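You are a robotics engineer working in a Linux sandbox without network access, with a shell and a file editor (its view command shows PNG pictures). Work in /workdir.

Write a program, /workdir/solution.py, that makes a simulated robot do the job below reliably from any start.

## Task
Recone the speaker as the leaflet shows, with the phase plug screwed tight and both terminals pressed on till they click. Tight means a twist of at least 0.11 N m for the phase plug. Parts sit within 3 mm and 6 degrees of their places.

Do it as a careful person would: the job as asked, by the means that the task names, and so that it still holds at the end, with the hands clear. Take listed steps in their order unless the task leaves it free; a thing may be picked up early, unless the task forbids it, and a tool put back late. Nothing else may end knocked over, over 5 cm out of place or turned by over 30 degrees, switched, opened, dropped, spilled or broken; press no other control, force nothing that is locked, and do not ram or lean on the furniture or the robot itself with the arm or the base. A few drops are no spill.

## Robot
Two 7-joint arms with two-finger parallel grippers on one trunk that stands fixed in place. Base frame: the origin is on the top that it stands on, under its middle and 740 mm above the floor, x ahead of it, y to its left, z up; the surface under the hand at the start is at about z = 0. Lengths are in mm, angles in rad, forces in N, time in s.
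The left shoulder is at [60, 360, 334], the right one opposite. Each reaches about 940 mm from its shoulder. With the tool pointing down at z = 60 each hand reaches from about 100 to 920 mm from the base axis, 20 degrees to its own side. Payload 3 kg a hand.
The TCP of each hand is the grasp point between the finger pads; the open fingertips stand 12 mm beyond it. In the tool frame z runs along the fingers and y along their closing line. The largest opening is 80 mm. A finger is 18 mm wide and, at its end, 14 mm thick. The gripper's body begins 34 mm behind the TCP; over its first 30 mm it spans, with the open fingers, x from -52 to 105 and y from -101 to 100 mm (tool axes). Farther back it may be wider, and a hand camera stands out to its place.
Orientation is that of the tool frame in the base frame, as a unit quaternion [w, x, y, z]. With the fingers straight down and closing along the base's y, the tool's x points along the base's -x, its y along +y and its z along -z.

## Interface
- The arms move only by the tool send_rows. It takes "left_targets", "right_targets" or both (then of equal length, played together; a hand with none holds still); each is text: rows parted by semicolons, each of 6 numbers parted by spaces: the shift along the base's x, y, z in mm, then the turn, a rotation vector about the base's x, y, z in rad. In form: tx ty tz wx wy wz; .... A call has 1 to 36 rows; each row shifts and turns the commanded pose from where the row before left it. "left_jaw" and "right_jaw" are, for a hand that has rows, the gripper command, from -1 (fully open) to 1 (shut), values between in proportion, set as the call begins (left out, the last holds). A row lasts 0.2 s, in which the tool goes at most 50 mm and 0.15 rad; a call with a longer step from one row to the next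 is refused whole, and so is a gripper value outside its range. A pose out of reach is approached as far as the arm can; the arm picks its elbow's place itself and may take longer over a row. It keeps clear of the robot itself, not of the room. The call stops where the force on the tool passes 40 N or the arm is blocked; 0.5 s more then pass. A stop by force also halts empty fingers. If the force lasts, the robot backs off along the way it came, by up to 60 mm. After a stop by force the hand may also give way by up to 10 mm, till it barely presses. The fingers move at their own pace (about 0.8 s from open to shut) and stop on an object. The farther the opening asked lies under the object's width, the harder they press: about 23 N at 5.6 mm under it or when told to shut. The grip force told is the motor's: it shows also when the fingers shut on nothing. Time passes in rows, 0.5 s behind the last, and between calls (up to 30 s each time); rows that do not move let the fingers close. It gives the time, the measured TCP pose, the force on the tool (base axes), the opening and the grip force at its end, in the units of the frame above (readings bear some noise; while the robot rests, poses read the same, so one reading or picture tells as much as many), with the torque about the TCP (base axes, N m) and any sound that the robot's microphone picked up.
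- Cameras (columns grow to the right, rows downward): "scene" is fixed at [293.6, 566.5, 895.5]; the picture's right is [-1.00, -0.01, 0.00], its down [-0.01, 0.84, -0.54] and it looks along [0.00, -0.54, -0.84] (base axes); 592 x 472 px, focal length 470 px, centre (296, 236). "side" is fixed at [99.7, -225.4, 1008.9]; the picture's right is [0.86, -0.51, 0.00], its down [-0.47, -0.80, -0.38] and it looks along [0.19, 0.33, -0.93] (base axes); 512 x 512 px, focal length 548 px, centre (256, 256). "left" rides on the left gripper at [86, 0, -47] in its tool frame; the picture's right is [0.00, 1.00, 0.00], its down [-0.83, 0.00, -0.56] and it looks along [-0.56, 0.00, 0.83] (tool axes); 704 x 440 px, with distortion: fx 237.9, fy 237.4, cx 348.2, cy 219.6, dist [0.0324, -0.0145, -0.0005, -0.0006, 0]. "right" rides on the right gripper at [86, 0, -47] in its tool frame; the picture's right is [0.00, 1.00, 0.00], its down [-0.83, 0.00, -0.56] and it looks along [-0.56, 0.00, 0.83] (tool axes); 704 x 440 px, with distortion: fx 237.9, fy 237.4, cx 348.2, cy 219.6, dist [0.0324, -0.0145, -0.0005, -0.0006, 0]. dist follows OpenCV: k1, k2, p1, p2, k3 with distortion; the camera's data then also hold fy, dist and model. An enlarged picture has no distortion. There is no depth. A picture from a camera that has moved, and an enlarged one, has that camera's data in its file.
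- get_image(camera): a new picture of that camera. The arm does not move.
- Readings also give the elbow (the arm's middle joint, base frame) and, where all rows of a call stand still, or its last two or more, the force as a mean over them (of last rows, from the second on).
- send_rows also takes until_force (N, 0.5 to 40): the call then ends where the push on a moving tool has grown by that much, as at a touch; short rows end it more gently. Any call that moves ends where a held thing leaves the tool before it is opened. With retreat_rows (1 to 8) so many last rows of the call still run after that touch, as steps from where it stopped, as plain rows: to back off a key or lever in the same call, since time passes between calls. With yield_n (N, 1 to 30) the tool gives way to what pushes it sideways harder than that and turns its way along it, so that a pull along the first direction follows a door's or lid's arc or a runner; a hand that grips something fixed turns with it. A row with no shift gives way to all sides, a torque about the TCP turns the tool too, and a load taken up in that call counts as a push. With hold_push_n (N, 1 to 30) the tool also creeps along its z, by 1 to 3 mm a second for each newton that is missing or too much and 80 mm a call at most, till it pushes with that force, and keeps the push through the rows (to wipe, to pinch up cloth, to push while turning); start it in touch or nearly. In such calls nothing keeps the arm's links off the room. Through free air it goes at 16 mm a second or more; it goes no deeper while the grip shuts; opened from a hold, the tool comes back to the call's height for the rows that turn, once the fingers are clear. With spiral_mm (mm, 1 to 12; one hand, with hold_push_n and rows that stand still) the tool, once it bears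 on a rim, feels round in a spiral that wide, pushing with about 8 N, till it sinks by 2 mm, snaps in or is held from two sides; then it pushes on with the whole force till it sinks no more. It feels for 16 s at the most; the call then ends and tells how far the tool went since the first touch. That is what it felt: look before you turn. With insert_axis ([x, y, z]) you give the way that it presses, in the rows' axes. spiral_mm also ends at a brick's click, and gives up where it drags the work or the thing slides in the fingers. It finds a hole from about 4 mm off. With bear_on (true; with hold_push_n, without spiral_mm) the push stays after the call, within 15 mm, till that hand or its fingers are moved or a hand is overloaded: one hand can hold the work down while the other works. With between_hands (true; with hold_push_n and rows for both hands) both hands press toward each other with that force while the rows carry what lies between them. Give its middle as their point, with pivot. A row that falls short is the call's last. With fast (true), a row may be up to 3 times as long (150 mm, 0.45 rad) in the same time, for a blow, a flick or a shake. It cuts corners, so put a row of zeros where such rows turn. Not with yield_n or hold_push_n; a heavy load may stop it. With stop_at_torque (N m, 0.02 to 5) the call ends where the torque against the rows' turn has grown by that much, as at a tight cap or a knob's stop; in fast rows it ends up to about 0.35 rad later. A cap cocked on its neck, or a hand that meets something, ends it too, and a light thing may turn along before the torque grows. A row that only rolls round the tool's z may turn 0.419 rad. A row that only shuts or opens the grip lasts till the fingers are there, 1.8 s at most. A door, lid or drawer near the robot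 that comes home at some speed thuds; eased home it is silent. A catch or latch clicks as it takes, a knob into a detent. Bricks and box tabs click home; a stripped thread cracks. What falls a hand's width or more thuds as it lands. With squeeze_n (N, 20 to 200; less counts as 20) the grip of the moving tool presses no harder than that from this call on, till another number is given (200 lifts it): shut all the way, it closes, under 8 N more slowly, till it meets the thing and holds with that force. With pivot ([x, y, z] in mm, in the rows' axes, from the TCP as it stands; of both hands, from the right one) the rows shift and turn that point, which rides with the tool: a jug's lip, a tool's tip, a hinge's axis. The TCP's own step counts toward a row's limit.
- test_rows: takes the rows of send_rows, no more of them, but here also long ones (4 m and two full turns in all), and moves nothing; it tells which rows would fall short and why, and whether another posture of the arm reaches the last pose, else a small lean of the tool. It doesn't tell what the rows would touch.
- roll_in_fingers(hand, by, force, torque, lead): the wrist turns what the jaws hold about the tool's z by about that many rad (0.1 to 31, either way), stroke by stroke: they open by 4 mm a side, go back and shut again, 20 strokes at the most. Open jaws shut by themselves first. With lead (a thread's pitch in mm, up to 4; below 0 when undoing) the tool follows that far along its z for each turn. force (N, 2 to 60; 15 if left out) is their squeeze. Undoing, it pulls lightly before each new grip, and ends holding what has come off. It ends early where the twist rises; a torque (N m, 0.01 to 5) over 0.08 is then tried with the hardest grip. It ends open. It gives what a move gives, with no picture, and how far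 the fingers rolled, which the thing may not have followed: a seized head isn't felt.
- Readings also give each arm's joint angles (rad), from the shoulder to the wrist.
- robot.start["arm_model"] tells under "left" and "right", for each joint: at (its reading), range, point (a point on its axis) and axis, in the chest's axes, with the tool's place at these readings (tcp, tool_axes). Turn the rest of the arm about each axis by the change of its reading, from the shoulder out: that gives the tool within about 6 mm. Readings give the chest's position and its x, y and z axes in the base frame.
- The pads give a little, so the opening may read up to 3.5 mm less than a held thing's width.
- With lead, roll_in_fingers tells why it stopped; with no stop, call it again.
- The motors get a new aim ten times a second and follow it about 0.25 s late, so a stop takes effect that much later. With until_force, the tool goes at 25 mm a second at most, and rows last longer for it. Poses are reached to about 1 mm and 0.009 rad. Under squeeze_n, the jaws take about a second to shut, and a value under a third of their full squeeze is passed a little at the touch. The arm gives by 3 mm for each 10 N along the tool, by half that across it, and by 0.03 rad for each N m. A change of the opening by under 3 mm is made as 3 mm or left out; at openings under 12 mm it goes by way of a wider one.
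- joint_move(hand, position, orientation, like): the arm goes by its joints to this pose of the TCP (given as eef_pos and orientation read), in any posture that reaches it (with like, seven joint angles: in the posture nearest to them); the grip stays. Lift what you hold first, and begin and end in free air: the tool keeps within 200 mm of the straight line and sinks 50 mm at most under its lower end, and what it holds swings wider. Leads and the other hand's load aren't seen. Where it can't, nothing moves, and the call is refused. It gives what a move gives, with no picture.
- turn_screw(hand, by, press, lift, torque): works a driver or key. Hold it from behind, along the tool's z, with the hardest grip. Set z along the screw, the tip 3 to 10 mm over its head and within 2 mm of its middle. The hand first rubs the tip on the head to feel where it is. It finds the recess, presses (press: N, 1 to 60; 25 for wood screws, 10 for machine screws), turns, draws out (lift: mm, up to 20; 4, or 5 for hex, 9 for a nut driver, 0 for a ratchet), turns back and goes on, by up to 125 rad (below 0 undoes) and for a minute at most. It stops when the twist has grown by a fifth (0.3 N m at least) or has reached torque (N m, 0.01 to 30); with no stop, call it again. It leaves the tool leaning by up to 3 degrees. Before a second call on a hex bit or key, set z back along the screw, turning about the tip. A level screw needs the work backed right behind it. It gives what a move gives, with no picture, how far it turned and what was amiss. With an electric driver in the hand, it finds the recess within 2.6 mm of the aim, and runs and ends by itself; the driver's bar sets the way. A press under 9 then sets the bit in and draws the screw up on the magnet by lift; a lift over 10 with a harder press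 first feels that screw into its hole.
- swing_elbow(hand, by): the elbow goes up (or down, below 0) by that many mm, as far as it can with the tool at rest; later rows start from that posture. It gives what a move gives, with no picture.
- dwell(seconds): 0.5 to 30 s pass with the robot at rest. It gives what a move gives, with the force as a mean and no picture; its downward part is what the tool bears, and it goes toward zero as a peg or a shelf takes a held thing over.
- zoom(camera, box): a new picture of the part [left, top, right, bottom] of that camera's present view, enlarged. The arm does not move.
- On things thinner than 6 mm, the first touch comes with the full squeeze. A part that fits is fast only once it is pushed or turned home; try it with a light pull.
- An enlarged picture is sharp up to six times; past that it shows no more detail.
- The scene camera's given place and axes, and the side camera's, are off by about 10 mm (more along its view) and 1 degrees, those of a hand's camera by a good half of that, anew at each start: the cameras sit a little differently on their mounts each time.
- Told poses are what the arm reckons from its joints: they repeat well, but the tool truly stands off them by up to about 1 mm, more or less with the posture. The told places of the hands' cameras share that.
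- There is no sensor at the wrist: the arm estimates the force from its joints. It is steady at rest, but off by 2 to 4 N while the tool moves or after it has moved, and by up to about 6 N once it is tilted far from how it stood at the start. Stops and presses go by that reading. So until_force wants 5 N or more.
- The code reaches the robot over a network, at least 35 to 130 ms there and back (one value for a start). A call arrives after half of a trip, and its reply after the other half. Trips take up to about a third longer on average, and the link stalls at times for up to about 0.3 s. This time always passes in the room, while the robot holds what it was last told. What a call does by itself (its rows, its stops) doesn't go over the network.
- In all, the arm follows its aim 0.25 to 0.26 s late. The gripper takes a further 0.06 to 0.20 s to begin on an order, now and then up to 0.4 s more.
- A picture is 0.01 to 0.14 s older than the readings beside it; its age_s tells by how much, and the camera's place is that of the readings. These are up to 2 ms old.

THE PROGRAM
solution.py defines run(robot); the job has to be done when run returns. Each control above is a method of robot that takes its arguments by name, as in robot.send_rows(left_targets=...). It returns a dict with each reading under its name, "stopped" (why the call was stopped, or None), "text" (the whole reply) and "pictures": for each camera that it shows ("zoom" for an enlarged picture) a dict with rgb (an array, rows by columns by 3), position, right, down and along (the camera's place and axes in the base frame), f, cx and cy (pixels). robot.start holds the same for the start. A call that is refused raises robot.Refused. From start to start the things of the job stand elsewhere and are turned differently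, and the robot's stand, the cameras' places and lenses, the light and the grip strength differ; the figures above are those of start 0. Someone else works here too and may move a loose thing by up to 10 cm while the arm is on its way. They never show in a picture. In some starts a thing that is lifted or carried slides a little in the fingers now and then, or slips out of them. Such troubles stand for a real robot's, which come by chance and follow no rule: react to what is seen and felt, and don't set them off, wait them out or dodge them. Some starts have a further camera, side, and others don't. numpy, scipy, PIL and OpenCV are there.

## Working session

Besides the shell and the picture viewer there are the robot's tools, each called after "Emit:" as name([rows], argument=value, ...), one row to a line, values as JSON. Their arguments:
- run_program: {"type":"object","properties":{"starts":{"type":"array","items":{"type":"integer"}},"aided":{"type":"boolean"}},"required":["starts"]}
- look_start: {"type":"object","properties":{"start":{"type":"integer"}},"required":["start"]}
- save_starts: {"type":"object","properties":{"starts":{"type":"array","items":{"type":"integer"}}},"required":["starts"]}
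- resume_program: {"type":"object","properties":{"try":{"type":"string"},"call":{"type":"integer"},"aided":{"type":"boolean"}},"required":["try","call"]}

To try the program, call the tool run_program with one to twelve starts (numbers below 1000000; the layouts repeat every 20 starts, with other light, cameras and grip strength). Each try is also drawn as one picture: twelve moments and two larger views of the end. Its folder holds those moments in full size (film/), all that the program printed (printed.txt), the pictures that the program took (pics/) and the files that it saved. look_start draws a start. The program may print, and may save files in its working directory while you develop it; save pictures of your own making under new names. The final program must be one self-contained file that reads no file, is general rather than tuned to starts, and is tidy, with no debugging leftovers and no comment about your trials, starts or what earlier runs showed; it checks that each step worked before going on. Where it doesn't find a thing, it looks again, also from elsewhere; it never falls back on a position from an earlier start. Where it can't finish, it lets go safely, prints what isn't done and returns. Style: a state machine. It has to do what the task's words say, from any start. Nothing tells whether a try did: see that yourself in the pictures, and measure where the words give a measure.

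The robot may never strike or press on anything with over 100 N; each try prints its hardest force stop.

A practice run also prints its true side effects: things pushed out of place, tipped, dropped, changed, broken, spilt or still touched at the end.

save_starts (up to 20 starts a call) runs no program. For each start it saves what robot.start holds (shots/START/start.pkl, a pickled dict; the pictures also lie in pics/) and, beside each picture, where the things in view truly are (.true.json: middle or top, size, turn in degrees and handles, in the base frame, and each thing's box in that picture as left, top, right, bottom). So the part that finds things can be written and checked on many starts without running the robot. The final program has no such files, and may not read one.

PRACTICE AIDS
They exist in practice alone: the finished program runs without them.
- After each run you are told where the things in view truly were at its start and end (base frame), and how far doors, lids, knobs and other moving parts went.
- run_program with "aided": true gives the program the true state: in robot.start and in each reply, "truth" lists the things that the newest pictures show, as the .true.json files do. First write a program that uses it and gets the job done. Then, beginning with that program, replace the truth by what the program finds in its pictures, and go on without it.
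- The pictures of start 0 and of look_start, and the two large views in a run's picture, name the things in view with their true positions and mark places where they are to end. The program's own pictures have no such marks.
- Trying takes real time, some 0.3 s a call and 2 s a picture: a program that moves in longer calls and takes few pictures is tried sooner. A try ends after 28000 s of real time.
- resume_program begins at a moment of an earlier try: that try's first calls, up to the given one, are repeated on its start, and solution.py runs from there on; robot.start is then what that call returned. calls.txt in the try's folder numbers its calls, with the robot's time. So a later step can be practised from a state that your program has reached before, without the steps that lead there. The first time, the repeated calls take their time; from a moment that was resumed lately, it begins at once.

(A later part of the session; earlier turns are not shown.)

```bash
cd /workdir; cat src/c_vision.py src/d_world.py; cat dev/build.sh dev/sl.sh
```

```text
# ---------------------------------------------------------------------------------------------
# Vision
# ---------------------------------------------------------------------------------------------

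SEEN_WELL = 0.4
HOLE_SHADE = 0.12
SLIDES = [(0, 0, 0), (5, 0, 0), (-5, 0, 0), (0, 5, 0), (0, -4, 0), (0, 0, 9), (0, 0, -9)]


def ramp(values, low, high):
    return np.clip((values - low) / (high - low), 0, 1)


def sample(image, pixels):
    """The image's values at these pixels, zero outside."""
    flat = pixels.reshape(-1, 2).astype(np.float32)
    rows = np.resize(flat, (len(flat) // 1024 + 1, 1024, 2))
    values = cv2.remap(image, rows, None, cv2.INTER_LINEAR)
    return values.reshape(-1, *image.shape[2:])[:len(flat)].reshape(pixels.shape[:-1] + image.shape[2:])


def camera_pose(data):
    left, _, right = np.linalg.svd(np.array([data["right"], data["down"], data["along"]]).T)
    pose = shift(*data["position"])
    pose[:3, :3] = left @ right
    return pose


@dataclass
class Camera:
    """What is learned about a hand camera: its true pose in the told one, and its colour cast."""
    mount: np.ndarray = field(default_factory=lambda: np.eye(4))
    cast: np.ndarray = None
    calibrated: bool = False


class Picture:
    def __init__(self, data, camera, fingers):
        self.camera, self.fingers = camera, fingers
        self.told = camera_pose(data)
        self.focal, self.centre = data["f"], np.array([data["cx"], data["cy"]]) - 0.5
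        self.rgb = rgb = np.asarray(data["rgb"], np.float32)
        self.size = np.array(rgb.shape[1::-1])
        lab = cv2.GaussianBlur(cv2.cvtColor(rgb / 255, cv2.COLOR_RGB2Lab), (0, 0), 0.9)
        self.slopes = [cv2.Scharr(lab, -1, 1 - axis, axis, scale=1 / 32) for axis in (0, 1)]
        self.grain = 0.3 + 2.5 * float(np.median(length(self.slopes[0])))
        red, green, blue = np.log(cv2.GaussianBlur(rgb, (0, 0), 0.8) + 8).transpose(2, 0, 1)
        chroma = np.array([red - green, (red + green) / 2 - blue])
        if camera.cast is None:
            camera.cast = np.median(chroma, axis=(1, 2), keepdims=True)
        self.redness, self.warmth = chroma - camera.cast
        self.light = (red + green + blue) / 3
        self.colours = {}

    @property
    def pose(self):
        return self.told @ self.camera.mount

    @property
    def eye(self):
        return self.pose[:3, 3]

    def colour(self, name):
        """How well each pixel matches a colour, from 0 to 1."""
        if name not in self.colours:
            self.colours[name] = self._match(name).astype(np.float32)
        return self.colours[name]

    def _match(self, name):
        if name == "warm":
            return ramp(self.warmth, 0.35, 0.55) * ramp(self.redness, 1.3, 1.1)
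        if name == "red":
            return ramp(self.redness - 0.5 * self.warmth, 0.3, 0.6)
        if name == "green":
            return ramp(self.redness, -0.08, -0.2)
        if name == "cream":
            return ramp(self.warmth, 0.1, 0.18) * ramp(self.redness, -0.08, 0.0)
        if name == "paper":
            return ramp(self.redness, 0.01, 0.04) * ramp(self.warmth, 0.0, 0.03)
        shade = ramp(self.light - np.percentile(self.light, 70), -0.4, -0.8)
        return shade * ramp(self.warmth, 0.5, 0.3) * ramp(abs(self.redness), 0.3, 0.15)

    def pixels(self, seen):
        """The pixels of points given in the camera's frame."""
        return seen[..., :2] * (self.focal / np.maximum(seen[..., 2:], 1)) + self.centre

    def project(self, points):
        return self.pixels(apply(invert(self.pose), points))

    def inside(self, pixels):
        return (abs(pixels - self.size / 2) < self.size / 2 - 4).all(-1)

    def shows(self, points, things):
        """Which of the points are in the picture and hidden neither by the things nor by the fingers."""
        shown = self.inside(self.project(points))
        for thing in (*things, self.fingers):
            shown[shown] = ~thing.hides(points[shown], self.eye)
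        return shown


class Edges:
    """A picture's edges near the expected outline of some things: a few candidates for each outline point."""

    def __init__(self, picture, things, others, reach):
        self.picture = picture
        found = []
        for thing in things:
            eye = apply(invert(thing.pose), picture.eye)
            for shape in thing.model.shapes:
                points, tangents = shape.edges(eye, 0.6 + thing.model.radius / 30)
                found.append((apply(thing.pose, points), tangents @ thing.pose[:3, :3].T))
        points, tangents = map(np.vstack, zip(*found))
        shown = picture.shows(points, [*things, *others])
        self.share = shown.sum() / (np.sum(~np.any([t.hides(points, picture.eye) for t in things], axis=0)) + 1)
        self.points = points = points[shown]
        self.pixels = picture.project(points)
        along = picture.project(points + 0.05 * tangents[shown]) - self.pixels
        along /= length(along)[:, None] + 1e-12
        self.normals = along[:, ::-1] * [1, -1]
        self.scale = picture.focal / np.maximum(apply(invert(picture.pose), points)[:, 2], 1)
        self.blur = np.hypot(things[0].model.roughness, 0.55 / self.scale)

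        width = int(min(reach * np.median(np.r_[self.scale, 1]), 40)) + 4
        offsets = np.arange(-width, width + 0.1, 0.5)
        across = self.pixels[:, None] + self.normals[:, None] * offsets[:, None]
        dx, dy = (sample(slope, across) for slope in picture.slopes)
        steep = length(dx * self.normals[:, None, :1] + dy * self.normals[:, None, 1:])
        askew = length(dx * along[:, None, :1] + dy * along[:, None, 1:])
        before, here, after = steep[:, :-2], steep[:, 1:-1], steep[:, 2:]
        peaks = (here > before) & (here >= after) & (askew[:, 1:-1] < 0.6 * here)
        strength = peaks * here ** 2 / (here ** 2 + picture.grain ** 2)
        offsets = offsets[1:-1] + 0.25 * (before - after) / np.minimum(before - 2 * here + after, -1e-6)
        best = np.argsort(-peaks.astype(float) * here * np.exp(-(offsets / width) ** 2), axis=1)[:, :5]
        self.offsets = np.take_along_axis(offsets, best, 1) / self.scale[:, None]
        self.strength = np.take_along_axis(strength, best, 1)

    def moved(self, motion, mount):
        """How far, in mm across itself, the outline goes when the things and the camera's mount move."""
        seen = apply(invert(self.picture.pose @ mount) @ motion, self.points)
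        return ((self.picture.pixels(seen) - self.pixels) * self.normals).sum(1) / self.scale


def fit(pictures, things, others, reach, slack, axes=np.eye(4), mount_slack=None):
    """Move the things, as one body, till their outlines lie on the pictures' edges.

    `slack` is how far they are expected to be off along and about `axes`; with `mount_slack` the
    camera's mount is corrected too. Returns how well the visible outline is matched, from 0 to 1;
    the first thing's quality is that, lessened if little of the outline is visible.
    """
    slack = np.r_[slack, mount_slack or []] + 1e-6
    total = np.zeros(len(slack))
    units = np.diag(np.resize([1e-2] * 3 + [1e-4] * 3, len(slack)))

    def motions(step):
        frame = axes.copy()
        frame[:3, 3] = things[0].middle
        return frame @ nudge(step[:6]) @ invert(frame), nudge(step[6:]) if mount_slack else np.eye(4)

    for window in (reach, reach / 2, reach / 5, 0):
        edges = [Edges(picture, things, others, window) for picture in pictures]
        offsets, strength, blur = (np.concatenate([getattr(e, name) for e in edges])
                                   for name in ("offsets", "strength", "blur"))
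        if len(blur) < 12:
            things[0].quality = 0.0
            return 0.0
        slopes = np.stack([np.concatenate([e.moved(*motions(unit)) for e in edges]) / unit.sum() for unit in units], 1)
        step = np.zeros(len(slack))
        for width in np.linspace(0.6, 0.25, 8) * window:
            misses = offsets - (slopes @ step)[:, None]
            match = strength * np.exp(-0.5 * misses ** 2 / (blur ** 2 + width ** 2)[:, None])
            weights = match / (match.sum(1, keepdims=True) + 0.2) * (40 * len(edges) / len(blur) / blur ** 2)[:, None]
            normal = slopes.T @ (slopes * weights.sum(1)[:, None]) + np.diag(slack ** -2.0)
            step = np.linalg.solve(normal, slopes.T @ (weights * offsets).sum(1) - total / slack ** 2)
        total += step
        motion, mount = motions(step)
        for thing in things:
            thing.pose = motion @ thing.pose
        pictures[0].camera.mount = pictures[0].camera.mount @ mount
    things[0].quality = match.max(1).mean() * min(1.0, 2.5 * max(e.share for e in edges))
    return match.max(1).mean()


def propose(picture, model, places):
    """For each way of resting, the poses at which the picture shows the model's colours, the likeliest first."""
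    back = invert(picture.pose)
    colours = [picture.colour(name) for name, _ in model.marks]

    def shade(colour, seen, probes, yaw):
        offsets = (probes @ (back @ turn(z=yaw))[:3, :3].T).astype(np.float32)
        return sample(colour, picture.pixels(seen[:, None] + offsets))

    def best_first(rest, span, probes):
        inner = probes[0][0]
        centre = (inner.min(0) + inner.max(0)) * (0.5, 0.5, 0)
        probes, radii = [pairs - centre for pairs in probes], length((inner - centre)[:, :2])
        tinted = sample(colours[0], picture.project(places + (0, 0, inner[:, 2].mean()))) > 0.5
        size = 2 * int(radii.min() / model.margin) + 3
        near = places[cv2.dilate(tinted.astype(np.uint8), np.ones((size, size), np.uint8)) > 0]
        seen = apply(back, near).astype(np.float32)
        widest = max(length(pairs[0, :, :2]).max() for pairs in probes)
        yaws = angles(int(span * widest / model.margin / 2) + 12 if span else 1, span) - span / 2
        scores = np.zeros((len(yaws), len(near)))
        for row, yaw in zip(scores, yaws):
            likely = shade(colours[0], seen, probes[0][0, ::7], yaw).mean(1) > 0.35
            for colour, (inside, outside) in zip(colours, probes):
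                contrast = shade(colour, seen[likely], inside, yaw) * (1.25 - shade(colour, seen[likely], outside, yaw))
                row[likely] += contrast.mean(1) / len(colours)
        while scores.size and scores.max() > 0.3:
            yaw, place = np.unravel_index(scores.argmax(), scores.shape)
            yield shift(*near[place]) @ turn(z=yaws[yaw]) @ shift(*-centre) @ rest
            scores[np.ix_(np.cos(yaws - yaws[yaw]) > 0.7, length(near - near[place]) < 4 * model.margin)] = 0

    return [best_first(*rest) for rest in model.rests]


def tint(picture, thing, others):
    """The share of the thing's first mark that has its colour in the picture."""
    colour, shapes = thing.model.marks[0]
    points = apply(thing.pose, np.vstack([shape.surface(thing.model.radius / 8) for shape in shapes]))
    pixels = picture.project(points[picture.shows(points, others)])
    return sample(picture.colour(colour), pixels).sum() / max(len(pixels), 1)


def refined(picture, thing, others, reach, leaning=False):
    """A copy of the thing, fitted to the picture. A part's quality tells how well its colour matches, too."""
    thing = Thing(thing.model, thing.pose)
    sink, tilt = (6, 0.2) if leaning else (0.2 * (thing.model in PARTS) if picture.camera.calibrated else 8, 0)
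    fit([picture], [thing], others, reach, [10, 10, sink, tilt, tilt, 0.2])
    if thing.model in PARTS:
        thing.quality *= min(1.0, tint(picture, thing, others) / 0.7)
    return thing


def centred(measured, planned):
    """A measured hold, once the pads have centred and straightened the thing between them as was planned."""
    return planned @ nudge(difference(np.eye(4), invert(planned) @ measured) * (1, 0, 1, 0, 1, 0))


def fitted_in_hand(picture, thing, others, tool, first_hold):
    """A copy of a held thing, fitted to the picture: as the fingers first took it, or else as it has slid in them."""
    def fitted(pose, slack, handicap):
        trial = Thing(thing.model, pose)
        fit([picture], [trial], others, 3.5, slack, tool)
        return trial.quality - handicap, trial

    firm, loose = [2, 0.5, 0.2, 0.02, 0.003, 0.04], [4, 0.5, 3, 0.02, 0.1, 0.06]
    trials = [fitted(tool @ invert(first_hold), firm, 0), fitted(thing.pose, firm, 0.02)]
    trials += [fitted(tool @ shift(x, 0, z) @ turn(y=tilt * DEG) @ invert(tool) @ thing.pose, loose, 0.08) for x, z, tilt in SLIDES]
    return max(trials, key=lambda trial: trial[0])[1]


def right_way_round(picture, thing, others):
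    """The cylinder, or its flipped self, by what marks its foot: the flat end, the winding or the hole."""
    def mean(image, radius, height):
        points = apply(thing.pose, Lathe([(radius, height), (radius + 0.01, height)]).surface(0.5))
        points = points[picture.shows(points, [thing, *others])]
        return np.median(sample(image, picture.project(points))) if len(points) > 3 else np.nan

    height = thing.model.height
    if thing.model is PLUG:
        return max(thing, refined(picture, thing.flipped(), others, 3), key=lambda t: t.quality)
    if thing.model is COIL:
        wrong = mean(picture.redness, 16.7, height - 8) - mean(picture.redness, 16.7, 8) > 0.05
    else:
        foot, top = (mean(picture.light, 5, z) - mean(picture.light, 1, z) for z in (0, height))
        wrong = foot < HOLE_SHADE or top > HOLE_SHADE
    return thing.flipped() if wrong else thing


# ---------------------------------------------------------------------------------------------
# What is known of the bench
# ---------------------------------------------------------------------------------------------

BENCH = (-20, -520), (680, 660)


class World:
    def __init__(self):
        self.things = list(FIXTURES)
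        self.seated = {}

    def all(self, model):
        return [thing for thing in self.things if thing.model is model]

    def loose(self, model):
        return [thing for thing in self.all(model) if thing not in self.seated.values()]

    def others(self, *things):
        return [thing for thing in self.things if thing not in things]

    @property
    def speaker(self):
        """The basket and the parts that are seated in it."""
        return [*self.all(BASKET), *self.seated.values()]

    def place(self, seat):
        """Where a part is to end. The spider and the cone are centred on the coil as it stands."""
        pose = self.speaker[0].pose @ seat.pose
        if seat.model in (SPIDER, CONE):
            pose[:2, 3] = self.all(COIL)[0].pose[:2, 3]
        return pose

    def lies_on_speaker(self, thing):
        return thing.middle[2] > 40 and length((thing.middle - self.speaker[0].middle)[:2]) < BASKET.radius

    def floor(self, points):
        """The height of the bench or the tray under each point."""
        height = np.zeros(np.shape(points)[:-1])
        for tray in (thing for model in TRAYS for thing in self.all(model)):
            within = abs(apply(invert(tray.pose), points)[..., :2]) < tray.model.surface[:, :2].max(0)
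            height = np.where(within.all(-1), TRAY_FLOOR, height)
        return height

    def search(self, picture, models, others, area=BENCH):
        """The things of these models, apart from the others, that the picture shows resting in the area."""
        def is_free(thing, taken):
            return thing.model in TRAYS or not any(thing.overlaps(t) for t in taken if t.model not in TRAYS)

        found = []
        for model in models:
            places = grid(*area, model.margin)
            places[..., 2] = self.floor(places) * (model not in TRAYS)
            for poses in propose(picture, model, places):
                guesses = (Thing(model, pose) for pose in itertools.islice(poses, 40))
                for guess in itertools.islice((t for t in guesses if is_free(t, others)), 5 + model.stock):
                    found.append(refined(picture, guess, others, 12 if model is BASKET else 1.5 * model.margin))
        chosen = []
        for thing in sorted(found, key=lambda t: -t.quality):
            if thing.quality > SEEN_WELL and is_free(thing, others + chosen):
                chosen.append(thing)
        return chosen

    def update(self, picture, models):
        """Follow the loose things that the picture should show, and look for those that are missing."""
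        missed = []
        for thing in (thing for model in models for thing in self.loose(model)):
            others = self.others(thing)
            if picture.shows(thing.points, others).mean() > 0.6:
                trial = refined(picture, thing, others, 5)
                if trial.quality > max(SEEN_WELL, 0.7 * thing.quality):
                    thing.become(trial)
                else:
                    missed.append(thing)
        wanted = [m for m in models if len(self.all(m)) < m.stock or any(thing.model is m for thing in missed)]
        for new in self.search(picture, wanted, self.others(*missed)):
            stale = [thing for thing in missed if thing.model is new.model]
            if len(self.all(new.model)) < new.model.stock and not any(map(new.overlaps, stale)):
                self.things.append(new)
            elif stale:
                thing = min(stale, key=lambda t: length(t.middle - new.middle))
                thing.become(new)
                missed.remove(thing)

    def complete(self, picture, models):
        """Look for those of the models that have not been found yet."""
        for model in models:
            if not self.all(model):
                self.update(picture, [model])

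    def sits(self, picture, part, seat):
        """Correct a part's pose from a picture, and tell whether it sits in its place."""
        others, place = self.others(part), self.place(seat)
        level, leaning = Thing(part.model, part.pose), Thing(part.model, part.pose)
        fit([picture], [level], others, 3, [2, 2, 0.3, 0, 0, 0.03])
        fit([picture], [leaning], others, 6, [3, 3, 4, 0.08, 0.08, 0.08])
        part.become(leaning if leaning.quality > level.quality + 0.12 else level)
        turned_by = length(difference(place, part.pose)[3:]) if part.model.yaws else lean(place, part.pose)
        return part.quality > SEEN_WELL and length(part.middle - Thing(part.model, place).middle) < 2.5 and turned_by < 5 * DEG

    def pin_down(self, picture, thing):
        """Find how a thing rests from a close picture, and tell whether it is there. It may lean on something."""
        def is_propped(trial):
            off_level = abs(math.remainder(lean(trial.pose), 90 * DEG))
            return off_level > 5 * DEG or trial.points[:, 2].min() > self.floor(trial.middle) + 6

        others = self.others(thing)
        level = self.search(picture, [thing.model], others, (thing.middle - 40, thing.middle + 40))[:1]
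        leaning = [refined(picture, guess, others, 6, leaning=True) for guess in (thing, *level)]
        best = max(level + [t for t in leaning if not level or is_propped(t)], key=lambda t: t.quality + 0.12 * (t in level))
        if best.quality > SEEN_WELL:
            thing.become(right_way_round(picture, best, others) if thing.model.rolls else best)
        return best.quality > SEEN_WELL

    def follow_speaker(self, picture):
        """Correct the speaker's pose from a picture, looking for it anew if need be, and tell whether it is seen."""
        speaker = self.speaker

        def fitted(pose, reach):
            trial = [Thing(thing.model, pose @ invert(speaker[0].pose) @ thing.pose) for thing in speaker]
            return fit([picture], trial, self.others(*speaker), reach, [reach, reach, 0.3, 0, 0, reach / 200]), trial

        (quality, best), wide = fitted(speaker[0].pose, 3), fitted(speaker[0].pose, 14)
        if wide[0] > quality + 0.05:
            quality, best = wide
        if quality < SEEN_WELL:
            trials = (fitted(basket.pose, 3) for basket in self.search(picture, [BASKET], []))
            quality, best = max(trials, key=lambda trial: trial[0], default=(0, None))
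        if quality > SEEN_WELL:
            for thing, trial in zip(speaker, best):
                thing.become(trial)
        return quality > SEEN_WELL

    def follow_board(self, picture):
        """Correct the speaker's pose by its terminal board alone, and tell whether that is seen."""
        board = Thing(BOARD, self.speaker[0].pose @ BOARD_AT)
        before = board.pose
        seen = fit([picture], [board], self.others(self.speaker[0]), 3, [3, 3, 0.3, 0, 0, 0.01]) > 1.5 * SEEN_WELL
        for thing in self.speaker * int(seen):
            thing.pose = board.pose @ invert(before) @ thing.pose
        return seen

    def follow_seat(self, picture, seat):
        """Correct the speaker's pose by what shows a seat best, and tell whether that is seen."""
        if seat.model in (BLACK, RED):
            return self.follow_board(picture) or self.follow_speaker(picture) and self.follow_board(picture)
        return self.follow_speaker(picture)

    def follow_trays(self, picture):
        for tray in (thing for model in TRAYS for thing in self.all(model)):
            trial = refined(picture, tray, self.others(tray), 6)
            if trial.quality > SEEN_WELL and picture.shows(tray.points, self.others(tray)).mean() > 0.5:
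                tray.become(trial)

    def follow_coil(self, picture):
        """Correct the seated coil's pose, which has some play on the pole."""
        for coil in (thing for thing in self.speaker if thing.model is COIL):
            fit([picture], [coil], self.others(coil), 2, [0.7, 0.7, 0.2, 0, 0, 0])

    def add_cloth(self, picture):
        """Enter any large reddish patch outside the trays as a block to keep clear of."""
        places = grid(*BENCH, 4) + (0, 0, 30)
        mask = (sample(picture.redness, picture.project(places)) > 0.25) & (self.floor(places) == 0)
        points = places[cv2.morphologyEx(mask.astype(np.uint8), cv2.MORPH_OPEN, np.ones((11, 11), np.uint8)) > 0]
        if len(points):
            low, high = points.min(0), points.max(0)
            half = (high - low) / 2 + 10
            block = Box((-half[0], -half[1], 0), (half[0], half[1], 70), drawn=False)
            self.things.append(Thing(Model("cloth", [block]), shift(*(low + high)[:2] / 2)))


class Relief:
    """The height of everything on the bench, as a map; the edge of the map stands for the room's walls."""
    CELL, LOW, HIGH = 1.5, np.array([-250, -515]), np.array([672, 590])

    def __init__(self, world, *without):
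        self.heights = world.floor(grid(self.LOW, self.HIGH, self.CELL)).astype(np.float32)
        self.heights[[0, -1]] = self.heights[:, [0, -1]] = np.inf
        self.last = np.array(self.heights.shape[::-1]) - 1
        self.widened = {}
        for thing in world.others(*without):
            points = apply(thing.pose, thing.model.surface)
            np.maximum.at(self.heights, self.cells(points), points[:, 2].astype(np.float32))

    def cells(self, points):
        cells = np.clip(np.rint((points[..., :2] - self.LOW) / self.CELL).astype(int), 0, self.last)
        return cells[..., 1], cells[..., 0]

    def clears(self, points, margin, gap=None):
        """Whether the points keep the margin from everything beside them, and the gap from what is under them."""
        if margin not in self.widened:
            size = 2 * round(margin / self.CELL) + 1
            self.widened[margin] = cv2.dilate(self.heights, cv2.getStructuringElement(cv2.MORPH_ELLIPSE, (size, size)))
        return bool((points[:, 2] - (margin if gap is None else gap) >= self.widened[margin][self.cells(points)]).all())
#!/bin/bash
cd /workdir; cat src/*.py > solution.py; [ "$1" != final ] && cat dev/hooks.py >> solution.py; python3 -m py_compile solution.py && wc -l solution.py
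#!/bin/bash
# short log
for r in "$@"; do for d in /workdir/runs/$r*; do echo "== $d"; python3 /workdir/dev/sl.py $d/dev.log; done; done
```

Emit:
run_program(starts=[9,201,203,204,205,211], aided=true)

```text
start 9: the program ran to its end; ended at 910 s after 554 calls; force stops 0; side effects: none; picture: runs/025_start9/film.png
truly, at the start (base frame, mm): voice coil middle [269.0, 228.0, 30.0], turned -87.0 degrees; yellow spider middle [415.0, -130.0, 11.0], turned -90.0 degrees; paper cone middle [371.0, 333.0, 20.0], turned -87.0 degrees; cork gasket middle [442.0, -246.0, 11.0], turned -90.0 degrees; cork gasket middle [388.0, -245.0, 11.0], turned -90.0 degrees; cork gasket middle [334.0, -245.0, 11.0], turned -90.0 degrees; cork gasket middle [252.0, -256.0, 11.0], turned 105.0 degrees; phase plug middle [259.0, 297.0, 36.0], turned -87.0 degrees; red terminal middle [115.0, -112.0, 8.0], turned 99.0 degrees; black terminal middle [247.0, -97.0, 13.0], turned -144.0 degrees; recone leaflet middle [600.0, 32.0, 133.0], turned -90.0 degrees; cream parts tray middle [355.0, -191.0, 7.0], turned -90.0 degrees; green parts tray middle [350.0, 314.0, 9.0], turned -87.0 degrees; speaker basket middle [340.0, 65.0, 43.0], turned -90.0 degrees; red grille cloth middle [436.0, 557.0, 21.0], its own corners [[453.0, 646.0, 1.0], [517.0, 549.0, 1.0], [337.0, 503.0, 1.0], [368.0, 551.0, 37.0]], 23% lying open
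truly, at the end (base frame, mm): voice coil middle [357.0, 66.0, 37.0], turned -110.0 degrees; yellow spider middle [358.0, 66.0, 50.0], turned -81.0 degrees; paper cone middle [356.0, 65.0, 71.0], turned -87.0 degrees; cork gasket middle [357.0, -7.0, 88.0], turned 180.0 degrees; cork gasket middle [429.0, 64.0, 88.0], turned -91.0 degrees; cork gasket middle [358.0, 137.0, 88.0], turned 0.0 degrees; cork gasket middle [285.0, 66.0, 88.0], turned 89.0 degrees; phase plug middle [357.0, 66.0, 82.0], turned -123.0 degrees; red terminal middle [245.0, 46.0, 44.0], turned -34.0 degrees; black terminal middle [246.0, 86.0, 44.0], turned -140.0 degrees; red grille cloth middle [436.0, 557.0, 21.0], its own corners [[453.0, 646.0, 1.0], [517.0, 549.0, 1.0], [337.0, 503.0, 1.0], [368.0, 551.0, 37.0]], 23% lying open; green parts tray middle [350.0, 314.0, 9.0], turned -87.0 degrees; cream parts tray middle [355.0, -191.0, 7.0], turned -90.0 degrees

start 201: the program ran to its end; ended at 328 s after 253 calls; force stops 0; side effects: none; picture: runs/025_start201/film.png
truly, at the start (base frame, mm): voice coil middle [260.0, 228.0, 30.0], turned -90.0 degrees; yellow spider middle [414.0, -124.0, 11.0], turned -90.0 degrees; paper cone middle [367.0, 328.0, 20.0], turned -90.0 degrees; cork gasket middle [442.0, -240.0, 11.0], turned -90.0 degrees; cork gasket middle [388.0, -240.0, 11.0], turned -90.0 degrees; cork gasket middle [334.0, -240.0, 11.0], turned -90.0 degrees; cork gasket middle [280.0, -240.0, 11.0], turned -90.0 degrees; phase plug middle [246.0, 360.0, 18.0], turned 75.0 degrees; red terminal middle [241.0, -145.0, 13.0], turned 179.0 degrees; black terminal middle [169.0, -210.0, 8.0], turned 104.0 degrees; recone leaflet middle [607.0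, 15.0, 133.0], turned -92.0 degrees; green parts tray middle [345.0, 310.0, 9.0], turned -90.0 degrees; speaker basket middle [340.0, 65.0, 43.0], turned -90.0 degrees; cream parts tray middle [354.0, -186.0, 7.0], turned -90.0 degrees; red grille cloth middle [436.0, 557.0, 21.0], its own corners [[453.0, 646.0, 1.0], [517.0, 549.0, 1.0], [337.0, 503.0, 1.0], [368.0, 551.0, 37.0]], 23% lying open
truly, at the end (base frame, mm): voice coil middle [357.0, 64.0, 37.0], turned -110.0 degrees; yellow spider middle [356.0, 64.0, 50.0], turned -80.0 degrees; paper cone middle [367.0, 328.0, 20.0], turned -90.0 degrees; cork gasket middle [442.0, -240.0, 11.0], turned -90.0 degrees; cork gasket middle [388.0, -240.0, 11.0], turned -90.0 degrees; cork gasket middle [334.0, -240.0, 11.0], turned -90.0 degrees; cork gasket middle [280.0, -240.0, 11.0], turned -90.0 degrees; phase plug middle [243.0, 361.0, 18.0], turned 167.0 degrees; red terminal middle [241.0, -145.0, 13.0], turned 179.0 degrees; black terminal middle [169.0, -210.0, 8.0], turned 104.0 degrees; red grille cloth middle [436.0, 557.0, 21.0], its own corners [[453.0, 646.0, 1.0], [517.0, 549.0, 1.0], [337.0, 503.0, 1.0], [368.0, 551.0, 37.0]], 23% lying open; green parts tray middle [345.0, 310.0, 9.0], turned -90.0 degrees; cream parts tray middle [354.0, -186.0, 7.0], turned -90.0 degrees
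Not done: spider, cone, gasket, gasket, gasket, gasket, phase plug, black terminal, red terminal

start 203: the program ran to its end; ended at 920 s after 547 calls; force stops 0; side effects: none; picture: runs/025_start203/film.png
truly, at the start (base frame, mm): voice coil middle [259.0, 222.0, 30.0], turned -90.0 degrees; yellow spider middle [405.0, -128.0, 11.0], turned -90.0 degrees; paper cone middle [380.0, 262.0, 20.0], turned 4.0 degrees; cork gasket middle [433.0, -244.0, 11.0], turned -90.0 degrees; cork gasket middle [379.0, -244.0, 11.0], turned -90.0 degrees; cork gasket middle [325.0, -244.0, 11.0], turned -90.0 degrees; cork gasket middle [271.0, -244.0, 11.0], turned -90.0 degrees; phase plug middle [252.0, 347.0, 18.0], turned 66.0 degrees; red terminal middle [184.0, -175.0, 8.0], turned -106.0 degrees; black terminal middle [261.0, -155.0, 13.0], turned -113.0 degrees; recone leaflet middle [611.0, 77.0, 133.0], turned -89.0 degrees; speaker basket middle [340.0, 65.0, 43.0], turned -90.0 degrees; green parts tray middle [344.0, 304.0, 9.0], turned -90.0 degrees; cream parts tray middle [345.0, -190.0, 7.0], turned -90.0 degrees
truly, at the end (base frame, mm): voice coil middle [357.0, 64.0, 37.0], turned -111.0 degrees; yellow spider middle [356.0, 65.0, 50.0], turned -80.0 degrees; paper cone middle [357.0, 64.0, 71.0], turned 3.0 degrees; cork gasket middle [356.0, -8.0, 88.0], turned 180.0 degrees; cork gasket middle [430.0, 63.0, 88.0], turned -91.0 degrees; cork gasket middle [284.0, 65.0, 88.0], turned 90.0 degrees; cork gasket middle [357.0, 136.0, 88.0], turned -1.0 degrees; phase plug middle [357.0, 65.0, 82.0], turned 95.0 degrees; red terminal middle [245.0, 46.0, 44.0], turned -37.0 degrees; black terminal middle [246.0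, 86.0, 44.0], turned -141.0 degrees; red grille cloth middle [436.0, 557.0, 21.0], its own corners [[453.0, 646.0, 1.0], [517.0, 549.0, 1.0], [337.0, 503.0, 1.0], [368.0, 551.0, 37.0]], 23% lying open; green parts tray middle [344.0, 304.0, 9.0], turned -90.0 degrees; cream parts tray middle [345.0, -190.0, 7.0], turned -90.0 degrees; recone leaflet middle [611.0, 77.0, 133.0], turned -89.0 degrees

start 204: the program ran to its end; ended at 895 s after 544 calls; force stops 0; side effects: none; picture: runs/025_start204/film.png
truly, at the start (base frame, mm): voice coil middle [260.0, 228.0, 30.0], turned -90.0 degrees; yellow spider middle [407.0, -120.0, 11.0], turned -90.0 degrees; paper cone middle [367.0, 328.0, 20.0], turned -90.0 degrees; cork gasket middle [434.0, -236.0, 11.0], turned -90.0 degrees; cork gasket middle [380.0, -236.0, 11.0], turned -90.0 degrees; cork gasket middle [326.0, -236.0, 11.0], turned -90.0 degrees; cork gasket middle [273.0, -234.0, 11.0], turned 89.0 degrees; phase plug middle [259.0, 370.0, 18.0], turned -49.0 degrees; red terminal middle [125.0, -106.0, 8.0], turned 109.0 degrees; black terminal middle [113.0, -144.0, 8.0], turned 13.0 degrees; green parts tray middle [345.0, 310.0, 9.0], turned -90.0 degrees; recone leaflet middle [601.0, 53.0, 133.0], turned -87.0 degrees; speaker basket middle [340.0, 65.0, 43.0], turned -90.0 degrees; cream parts tray middle [347.0, -182.0, 7.0], turned -90.0 degrees; red grille cloth middle [436.0, 557.0, 21.0], its own corners [[453.0, 646.0, 1.0], [517.0, 550.0, 1.0], [337.0, 503.0, 1.0], [367.0, 551.0, 37.0]], 23% lying open
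truly, at the end (base frame, mm): voice coil middle [356.0, 65.0, 37.0], turned -110.0 degrees; yellow spider middle [356.0, 65.0, 50.0], turned -100.0 degrees; paper cone middle [356.0, 66.0, 71.0], turned -100.0 degrees; cork gasket middle [284.0, 66.0, 88.0], turned 90.0 degrees; cork gasket middle [428.0, 66.0, 88.0], turned -90.0 degrees; cork gasket middle [357.0, 138.0, 88.0], turned -1.0 degrees; cork gasket middle [356.0, -7.0, 88.0], turned 180.0 degrees; phase plug middle [357.0, 65.0, 82.0], turned -96.0 degrees; red terminal middle [246.0, 45.0, 44.0], turned -35.0 degrees; black terminal middle [246.0, 85.0, 44.0], turned -143.0 degrees; red grille cloth middle [436.0, 557.0, 21.0], its own corners [[453.0, 646.0, 1.0], [517.0, 550.0, 1.0], [337.0, 503.0, 1.0], [367.0, 551.0, 37.0]], 23% lying open; green parts tray middle [345.0, 310.0, 9.0], turned -90.0 degrees; cream parts tray middle [347.0, -182.0, 7.0], turned -90.0 degrees

start 205: the program ran to its end; ended at 867 s after 512 calls; force stops 0; side effects: none; picture: runs/025_start205/film.png
truly, at the start (base frame, mm): voice coil middle [260.0, 228.0, 30.0], turned -90.0 degrees; yellow spider middle [421.0, -133.0, 11.0], turned -91.0 degrees; paper cone middle [367.0, 328.0, 20.0], turned -90.0 degrees; cork gasket middle [447.0, -249.0, 11.0], turned -91.0 degrees; cork gasket middle [393.0, -248.0, 11.0], turned -91.0 degrees; cork gasket middle [339.0, -247.0, 11.0], turned -91.0 degrees; cork gasket middle [285.0, -246.0, 11.0], turned -91.0 degrees; phase plug middle [266.0, 335.0, 18.0], turned 29.0 degrees; red terminal middle [253.0, -163.0, 13.0], turned 75.0 degrees; black terminal middle [175.0, -133.0, 8.0], turned 67.0 degrees; recone leaflet middle [610.0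, 75.0, 133.0], turned -90.0 degrees; cream parts tray middle [360.0, -193.0, 7.0], turned -91.0 degrees; speaker basket middle [340.0, 65.0, 43.0], turned -90.0 degrees; green parts tray middle [345.0, 310.0, 9.0], turned -90.0 degrees
truly, at the end (base frame, mm): voice coil middle [357.0, 65.0, 37.0], turned -110.0 degrees; yellow spider middle [357.0, 66.0, 50.0], turned -62.0 degrees; paper cone middle [357.0, 64.0, 71.0], turned -90.0 degrees; cork gasket middle [285.0, 64.0, 88.0], turned 90.0 degrees; cork gasket middle [429.0, 64.0, 88.0], turned -90.0 degrees; cork gasket middle [357.0, 136.0, 88.0], turned 0.0 degrees; cork gasket middle [357.0, -7.0, 88.0], turned 180.0 degrees; phase plug middle [321.0, 271.0, 18.0], turned -30.0 degrees; red terminal middle [253.0, -163.0, 13.0], turned 75.0 degrees; black terminal middle [175.0, -133.0, 8.0], turned 67.0 degrees; red grille cloth middle [436.0, 557.0, 21.0], its own corners [[453.0, 646.0, 1.0], [517.0, 550.0, 1.0], [337.0, 503.0, 1.0], [367.0, 551.0, 37.0]], 23% lying open; green parts tray middle [345.0, 310.0, 9.0], turned -90.0 degrees; cream parts tray middle [360.0, -193.0, 7.0], turned -91.0 degrees; recone leaflet middle [610.0, 75.0, 133.0], turned -90.0 degrees
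Not done: phase plug, black terminal, red terminal

start 211: the program ran to its end; ended at 966 s after 582 calls; force stops 0; side effects: none; picture: runs/025_start211/film.png
truly, at the start (base frame, mm): voice coil middle [210.0, 228.0, 30.0], turned -90.0 degrees; yellow spider middle [372.0, -123.0, 11.0], turned -95.0 degrees; paper cone middle [317.0, 328.0, 20.0], turned -90.0 degrees; cork gasket middle [390.0, -241.0, 11.0], turned -95.0 degrees; cork gasket middle [336.0, -236.0, 11.0], turned -95.0 degrees; cork gasket middle [282.0, -231.0, 11.0], turned -95.0 degrees; cork gasket middle [228.0, -227.0, 11.0], turned -95.0 degrees; phase plug middle [203.0, 298.0, 36.0], turned -90.0 degrees; red terminal middle [122.0, -103.0, 8.0], turned -26.0 degrees; black terminal middle [149.0, -138.0, 8.0], turned 175.0 degrees; recone leaflet middle [560.0, 75.0, 133.0], turned -90.0 degrees; cream parts tray middle [307.0, -180.0, 7.0], turned -95.0 degrees; green parts tray middle [295.0, 310.0, 9.0], turned -90.0 degrees; speaker basket middle [290.0, 65.0, 43.0], turned -90.0 degrees; red grille cloth middle [386.0, 557.0, 21.0], its own corners [[403.0, 646.0, 1.0], [467.0, 549.0, 1.0], [287.0, 503.0, 1.0], [318.0, 551.0, 37.0]], 23% lying open
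truly, at the end (base frame, mm): voice coil middle [307.0, 65.0, 37.0], turned -111.0 degrees; yellow spider middle [307.0, 66.0, 50.0], turned -96.0 degrees; paper cone middle [307.0, 64.0, 71.0], turned -110.0 degrees; cork gasket middle [379.0, 64.0, 88.0], turned -91.0 degrees; cork gasket middle [307.0, -8.0, 88.0], turned 179.0 degrees; cork gasket middle [308.0, 136.0, 88.0], turned 0.0 degrees; cork gasket middle [235.0, 65.0, 88.0], turned 90.0 degrees; phase plug middle [307.0, 65.0, 82.0], turned -160.0 degrees; red terminal middle [196.0, 46.0, 44.0], turned -37.0 degrees; black terminal middle [196.0, 86.0, 44.0], turned -180.0 degrees; red grille cloth middle [386.0, 557.0, 21.0], its own corners [[403.0, 646.0, 1.0], [467.0, 549.0, 1.0], [287.0, 503.0, 1.0], [318.0, 551.0, 37.0]], 23% lying open; green parts tray middle [295.0, 310.0, 9.0], turned -90.0 degrees; recone leaflet middle [560.0, 75.0, 133.0], turned -90.0 degrees; cream parts tray middle [307.0, -180.0, 7.0], turned -95.0 degrees
```

```bash
cd /workdir; dev/sl.sh 025; cat dev/hooks.py | head -120
```

```text
== /workdir/runs/025_start201
vc@75 R / s@127 Sr ca[7.1] rel ; Sr NO-sees rel ; Sr NO-sees ; Sr NO-sees rel ; Sr NO-sees rel ; ; Sr NO-sees ; Sr NO-sees rel ; Sr NO-sees rel ; Sr NO-sees rel ; Sr NO-sees rel ; Sr NO-sees rel ; Sr NO-sees rel ; GIVE_UP FINISH
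== /workdir/runs/025_start203
vc@80 R / s@135 R / c@187 R | L ; R ; L ; L / pp@417<4~8?> Xr down rel ;<1~4?> Xr down rel ; Tl down rel ; Sl ca[0.0] scr[-2.9!] / bt@689 Tl down rel ; Sr ca[-0.5] pr[-1.4!] / rt@796 Tl down rel ; Sl ca[-0.5] pr[-1.9!] REVIEW ok ok ok ok FINISH
== /workdir/runs/025_start204
vc@75 R / s@126 Sr NO-sees ; R / c@195 R | L ; L ; L ; R / pp@395 Xr down rel ; Tr down rel ; Sr ca[0.4] scr[-2.3!] / bt@639 Xl down rel ; Tl down rel ; Sr ca[25.4]a[-1.0] pr[-2.1!] / rt@785 Tl down rel ; Sl ca[-0.5] pr[-1.6!] REVIEW ok ok ok ok FINISH
== /workdir/runs/025_start205
vc@73 R / s@125 R / c@172 R | L ; L ; L ; R / pp@382 Xr down rel ; Tl NO-sees rel ; Tl NO-sees rel ; Tl NO-sees rel ; Tl NO-sees rel ; Tl NO-sees rel ; Tl NO-sees rel ; Tl NO-sees rel ; Tl NO-sees rel ; Tl NO-sees rel ; Tl NO-sees rel ; Tl NO-sees rel ; Tl NO-sees rel ; Tl NO-sees rel GIVE_UP FINISH
== /workdir/runs/025_start211
vc@78 R / s@137 R / c@186 R | L ; Sl ca[-0.6] NOTSIT ; R ; L ; L / pp@458 {80.1 None ['right hand out of reach, approached as far as the arm can: row 32 (row 32: the}~ Sr {45.9 None ["right hand out of reach, approached as far as the arm can: row 8 (row 8: the a} {45.9 None ["right hand out of reach, approached as far as the arm can: row 1 (row 1: the a} rel ;<4~8?> Xr down?? rel ; Sr ca[0.7] scr[-3.3!] / bt@702 Tl down rel ; Xl down rel ; Sr ca[-0.8] pr[-2.3!] / rt@823 Xl down rel ; Tl down rel ; Sl ca[-0.5] pr[-1.9!] REVIEW ok ok ok ok FINISH
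== /workdir/runs/025_start9
vc@74 R / s@128 Sr rel ; R / c@205 R | L ; ; L ; R ; Xl {19.2 None ["left hand out of reach, approached as far as the arm can: row 5 (row 5: the ar} rel ;<2~16?> Xl down rel ; L / pp@478 Sr ca[0.8] scr[-5.6!] / bt@643 Xl down rel ; Tl down rel ; Sr ca[-0.9] pr[-2.3!] / rt@782 Tl down rel ; Sl ca[-0.9] pr[-2.1!] REVIEW ok ok ok ok FINISH


# ======================= development hooks =======================
import pickle, time, traceback, re
np.set_printoptions(precision=1, suppress=True, linewidth=250)
_log = open('dev.log', 'w'); _snaps = []; _J = [None]; _ncalls = [0]
def LOG(*a):
    _log.write(' '.join(str(x) for x in a) + '\n'); _log.flush()
def _d(p): return '(%.1f %.1f %.1f h%.0f t%.0f)' % (*p[:3, 3], (heading_of(p[:3, 1]) / DEG - 90 + 180) % 360 - 180, math.degrees(math.asin(np.clip(p[2, 0], -1, 1))))
def _truth(thing):
    T = [t for t in _J[0].readings.get('truth', []) if 'centre' in t and thing.model.name in t['name']]
    if not T: return ''
    p = apply(thing.pose, thing.model.surface); loc = (thing.model.surface.min(0) + thing.model.surface.max(0)) / 2
    c = apply(thing.pose, loc); t = min(T, key=lambda t: length(c - t['centre']))
    return 'err%s tilt%s' % (c - t['centre'], t.get('tilt'))
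def _t(t): return '%s%s z%s q%.2f %s' % (t.model.name[:7], t.middle, np.round(t.pose[:3, 2] * 100).astype(int), t.quality, _truth(t))
def _wrap(cls, name, after):
    f = getattr(cls, name)
    def g(self, *a, **k):
        r = f(self, *a, **k); after(self, r, *a, **k); return r
    g.__name__ = name
    setattr(cls, name, g)
def _call(self, r, control, **k):
    _ncalls[0] += 1
    extra = [l for l in r['text'].split('\n') if not l.startswith(('t:', 'left_', 'right_', 'chest', 'left joints', 'right joints', 'stops so far', 'hardest press', 'truth', 'age_s'))]
    if control != 'zoom' and (extra or r['stopped'] or _state[0] == 'press'):
        LOG('    !', control, _d(self.pose), 'F', self.read('force'), 'op', self.read('opening'), r['stopped'] and r['stopped'].replace("the force on the tool changed by as much as was asked; the commanded pose now lies on the row's line, as far along as the tool got", 'touch'), [e[:150].replace("the force on the tool changed by as much as was asked; the commanded pose now lies on the row's line, as far along as the tool got", 'touch') for e in extra])
_wrap(Arm, 'call', _call)
def _look(self, pic, *a, **k):
    j = _J[0]
    _snaps.append(dict(state=_state[0], side=self.side, t=j.readings['t'], told=pic.told, focal=pic.focal, centre=pic.centre, rgb=cv2.imencode('.png', pic.rgb.astype(np.uint8))[1], mount=self.camera.mount.copy(), cast=self.camera.cast, cal=self.camera.calibrated,
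        tool=self.pose, opening=self.read('opening'), things=[(t.model.name, t.pose.copy(), t.quality, t in j.world.seated.values(), t is j.part) for t in j.world.things], truth=j.readings.get('truth'), joints=self.joints, hold=None if j.take is None else j.take.hold.copy()))
    LOG('    pic', len(_snaps) - 1, self.side[0], _d(self.pose))
_wrap(Arm, 'look', _look)
_tr = Arm.can_follow
def _cf(self, legs):
    real = self.robot.test_rows; box = []
    class R:
        Refused = self.robot.Refused
        def test_rows(s, **k):
            r = real(**k); box.append(r['text']); return r
    rob, self.robot = self.robot, R()
    try: ok = _tr(self, legs)
    finally: self.robot = rob
    if not ok: LOG('    test fails', self.side[0], _d(legs[1][-1]), _d(legs[2][-1]), len(legs[1]), re.sub(r'\s+', ' ', box[0])[:170] if box else 'refused')
    return ok
Arm.can_follow = _cf
_wrap(Job, 'travel', lambda s, r, arm, goal, *a, **k: r or LOG('    no travel', arm.side[0], _d(goal)))
_wrap(Job, 'calibrate', lambda s, r, arm: LOG('  calibrated', arm.side, r, difference(np.eye(4), arm.camera.mount) * [1, 1, 1, 1e3, 1e3, 1e3], _t(s.world.speaker[0])))
_wrap(Job, 'sees_part', lambda s, r: LOG('  sees', r, _t(s.part)))
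_wrap(Job, 'measure_hold', lambda s, r, *a: LOG('  hold', r, 'op', s.arm.read('opening'), apply(invert(s.arm.pose), s.part.middle), 'lean %.1f' % (lean(s.part.pose) / DEG), _t(s.part)))
_wrap(World, 'follow_speaker', lambda s, r, *a: LOG('  speaker', r, s.speaker[0].pose[:3, 3], 'yaw %.2f q%.2f' % (heading_of(s.speaker[0].pose[:3, 0]) / DEG, s.speaker[0].quality)))
_wrap(World, 'follow_board', lambda s, r, *a: LOG('  board', r, s.speaker[0].pose[:3, 3], 'yaw %.2f' % (heading_of(s.speaker[0].pose[:3, 0]) / DEG)))
_wrap(World, 'pin_down', lambda s, r, p, t: LOG('  pin', r, _t(t)))
_wrap(World, 'sits', lambda s, r, p, t, seat: LOG('  sits', r, t.middle - Thing(t.model, s.place(seat)).middle, _t(t)))
_state = ['']
def run(robot):
    job = _J[0] = Job(robot)
    state = job.survey
    try:
        while state:
            name = _state[0] = state.__name__
            if name != 'choose': LOG('%s t=%.0f cpu=%.0f' % (name.upper(), job.readings['t'], time.process_time()), job.part.model.name if job.part else '', ('%s %s w%.0f o%.0f' % ('STX'[job.take.purpose], job.arm.side, job.take.width, job.take.opening)) if name == 'pick' else '')
            try: state = state()
            except Exception:
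                LOG(traceback.format_exc()); print('fault'); job.faults += 1; state = job.recover; continue
            if name == 'survey':
                for t in job.world.things[3:]: LOG('   ', _t(t))
            if name == 'align' and state == job.insert: LOG('  aligned', difference(job.arm.pose, raised(job.seat_pose, job.seat.entry + 1)) * [1, 1, 1, 1e3, 1e3, 1e3])
            if name in ('insert', 'screw', 'press'):
                LOG('  left %.1f' % job.way_left, 'F', job.arm.read('force'), 'off', (job.arm.pose - job.seat_pose)[:2, 3], job.fastened)
    finally:
        pickle.dump(_snaps, open('snaps.pkl', 'wb'))
```

```bash
cd /workdir; tail -60 runs/025_start201/dev.log | cut -c1-220
```

```text
    pic 54 r (347.1 43.8 165.6 h60 t2)
  pin True spider[352.9  57.6  59.6] z[  4   4 100] q0.51 err[-3.1 -6.4  9.6] tilt0
APPROACH t=256 cpu=35 spider 
PICK t=261 cpu=35 spider S right w40 o60
    pic 55 r (351.5 56.3 116.2 h64 t3)
  sees True spider[353.8  57.3  59.6] z[  4   4 100] q0.42 err[-2.2 -6.7  9.6] tilt0
    pic 56 r (353.7 57.5 75.6 h67 t3)
  sees False spider[353.8  57.3  59.6] z[  4   4 100] q0.42 err[-2.2 -6.7  9.6] tilt0
RELEASE t=263 cpu=36 spider 
INSPECT t=266 cpu=36 spider 
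    pic 57 r (343.9 41.3 169.4 h60 t2)
    pic 58 r (343.9 41.3 169.4 h60 t2)
  pin True spider[352.5  57.6  59.9] z[  4   4 100] q0.51 err[-3.5 -6.4  9.9] tilt0
APPROACH t=270 cpu=36 spider 
PICK t=274 cpu=37 spider S right w40 o60
    pic 59 r (351.5 56.9 116.3 h63 t3)
  sees True spider[353.5  57.4  59.8] z[  4   4 100] q0.42 err[-2.5 -6.6  9.8] tilt0
    pic 60 r (353.7 57.6 76.3 h63 t3)
  sees False spider[353.5  57.4  59.8] z[  4   4 100] q0.42 err[-2.5 -6.6  9.8] tilt0
RELEASE t=276 cpu=37 spider 
INSPECT t=279 cpu=37 spider 
    pic 61 r (343.5 42.1 169.1 h60 t2)
    pic 62 r (343.5 42.1 169.1 h60 t2)
  pin True spider[352.5  57.4  60.1] z[  4   4 100] q0.51 err[-3.5 -6.6 10.1] tilt0
APPROACH t=283 cpu=38 spider 
PICK t=287 cpu=38 spider S right w40 o60
    pic 63 r (352.2 55.8 116.1 h64 t3)
  sees True spider[353.8  57.   60. ] z[  4   4 100] q0.41 err[-2.2 -7.  10. ] tilt0
    pic 64 r (354.4 57.5 77.1 h67 t3)
  sees False spider[353.8  57.   60. ] z[  4   4 100] q0.41 err[-2.2 -7.  10. ] tilt0
RELEASE t=290 cpu=38 spider 
INSPECT t=292 cpu=38 spider 
    pic 65 r (345.1 41.6 169.4 h60 t2)
    pic 66 r (345.1 41.6 169.4 h60 t2)
  pin True spider[352.7  57.4  60.1] z[  4   4 100] q0.51 err[-3.3 -6.6 10.1] tilt0
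APPROACH t=296 cpu=39 spider 
PICK t=300 cpu=39 spider S right w40 o60
    pic 67 r (352.6 56.3 117.3 h66 t3)
  sees True spider[353.9  57.1  59.9] z[  4   4 100] q0.42 err[-2.1 -6.9  9.9] tilt0
    pic 68 r (354.1 57.5 75.7 h70 t3)
  sees False spider[353.9  57.1  59.9] z[  4   4 100] q0.42 err[-2.1 -6.9  9.9] tilt0
RELEASE t=303 cpu=39 spider 
INSPECT t=305 cpu=39 spider 
    pic 69 r (343.9 41.5 169.5 h60 t2)
    pic 70 r (343.9 41.5 169.5 h60 t2)
  pin True spider[352.6  57.9  60.2] z[  4   4 100] q0.52 err[-3.4 -6.1 10.2] tilt0
APPROACH t=309 cpu=40 spider 
PICK t=314 cpu=40 spider S right w40 o60
    pic 71 r (351.7 57.0 116.7 h55 t3)
  sees True spider[352.8  57.4  60. ] z[  4   4 100] q0.43 err[-3.2 -6.6 10. ] tilt0
    pic 72 r (353.8 57.5 77.3 h54 t3)
  sees False spider[352.8  57.4  60. ] z[  4   4 100] q0.43 err[-3.2 -6.6 10. ] tilt0
RELEASE t=316 cpu=41 spider 
INSPECT t=318 cpu=41 spider 
    pic 73 r (342.9 41.8 170.0 h60 t2)
    pic 74 r (342.9 41.8 170.0 h60 t2)
  pin True spider[352.4  57.5  60. ] z[  4   4 100] q0.52 err[-3.6 -6.5 10. ] tilt0
APPROACH t=322 cpu=41 spider 
GIVE_UP t=322 cpu=42 spider 
FINISH t=322 cpu=42 spider 
```

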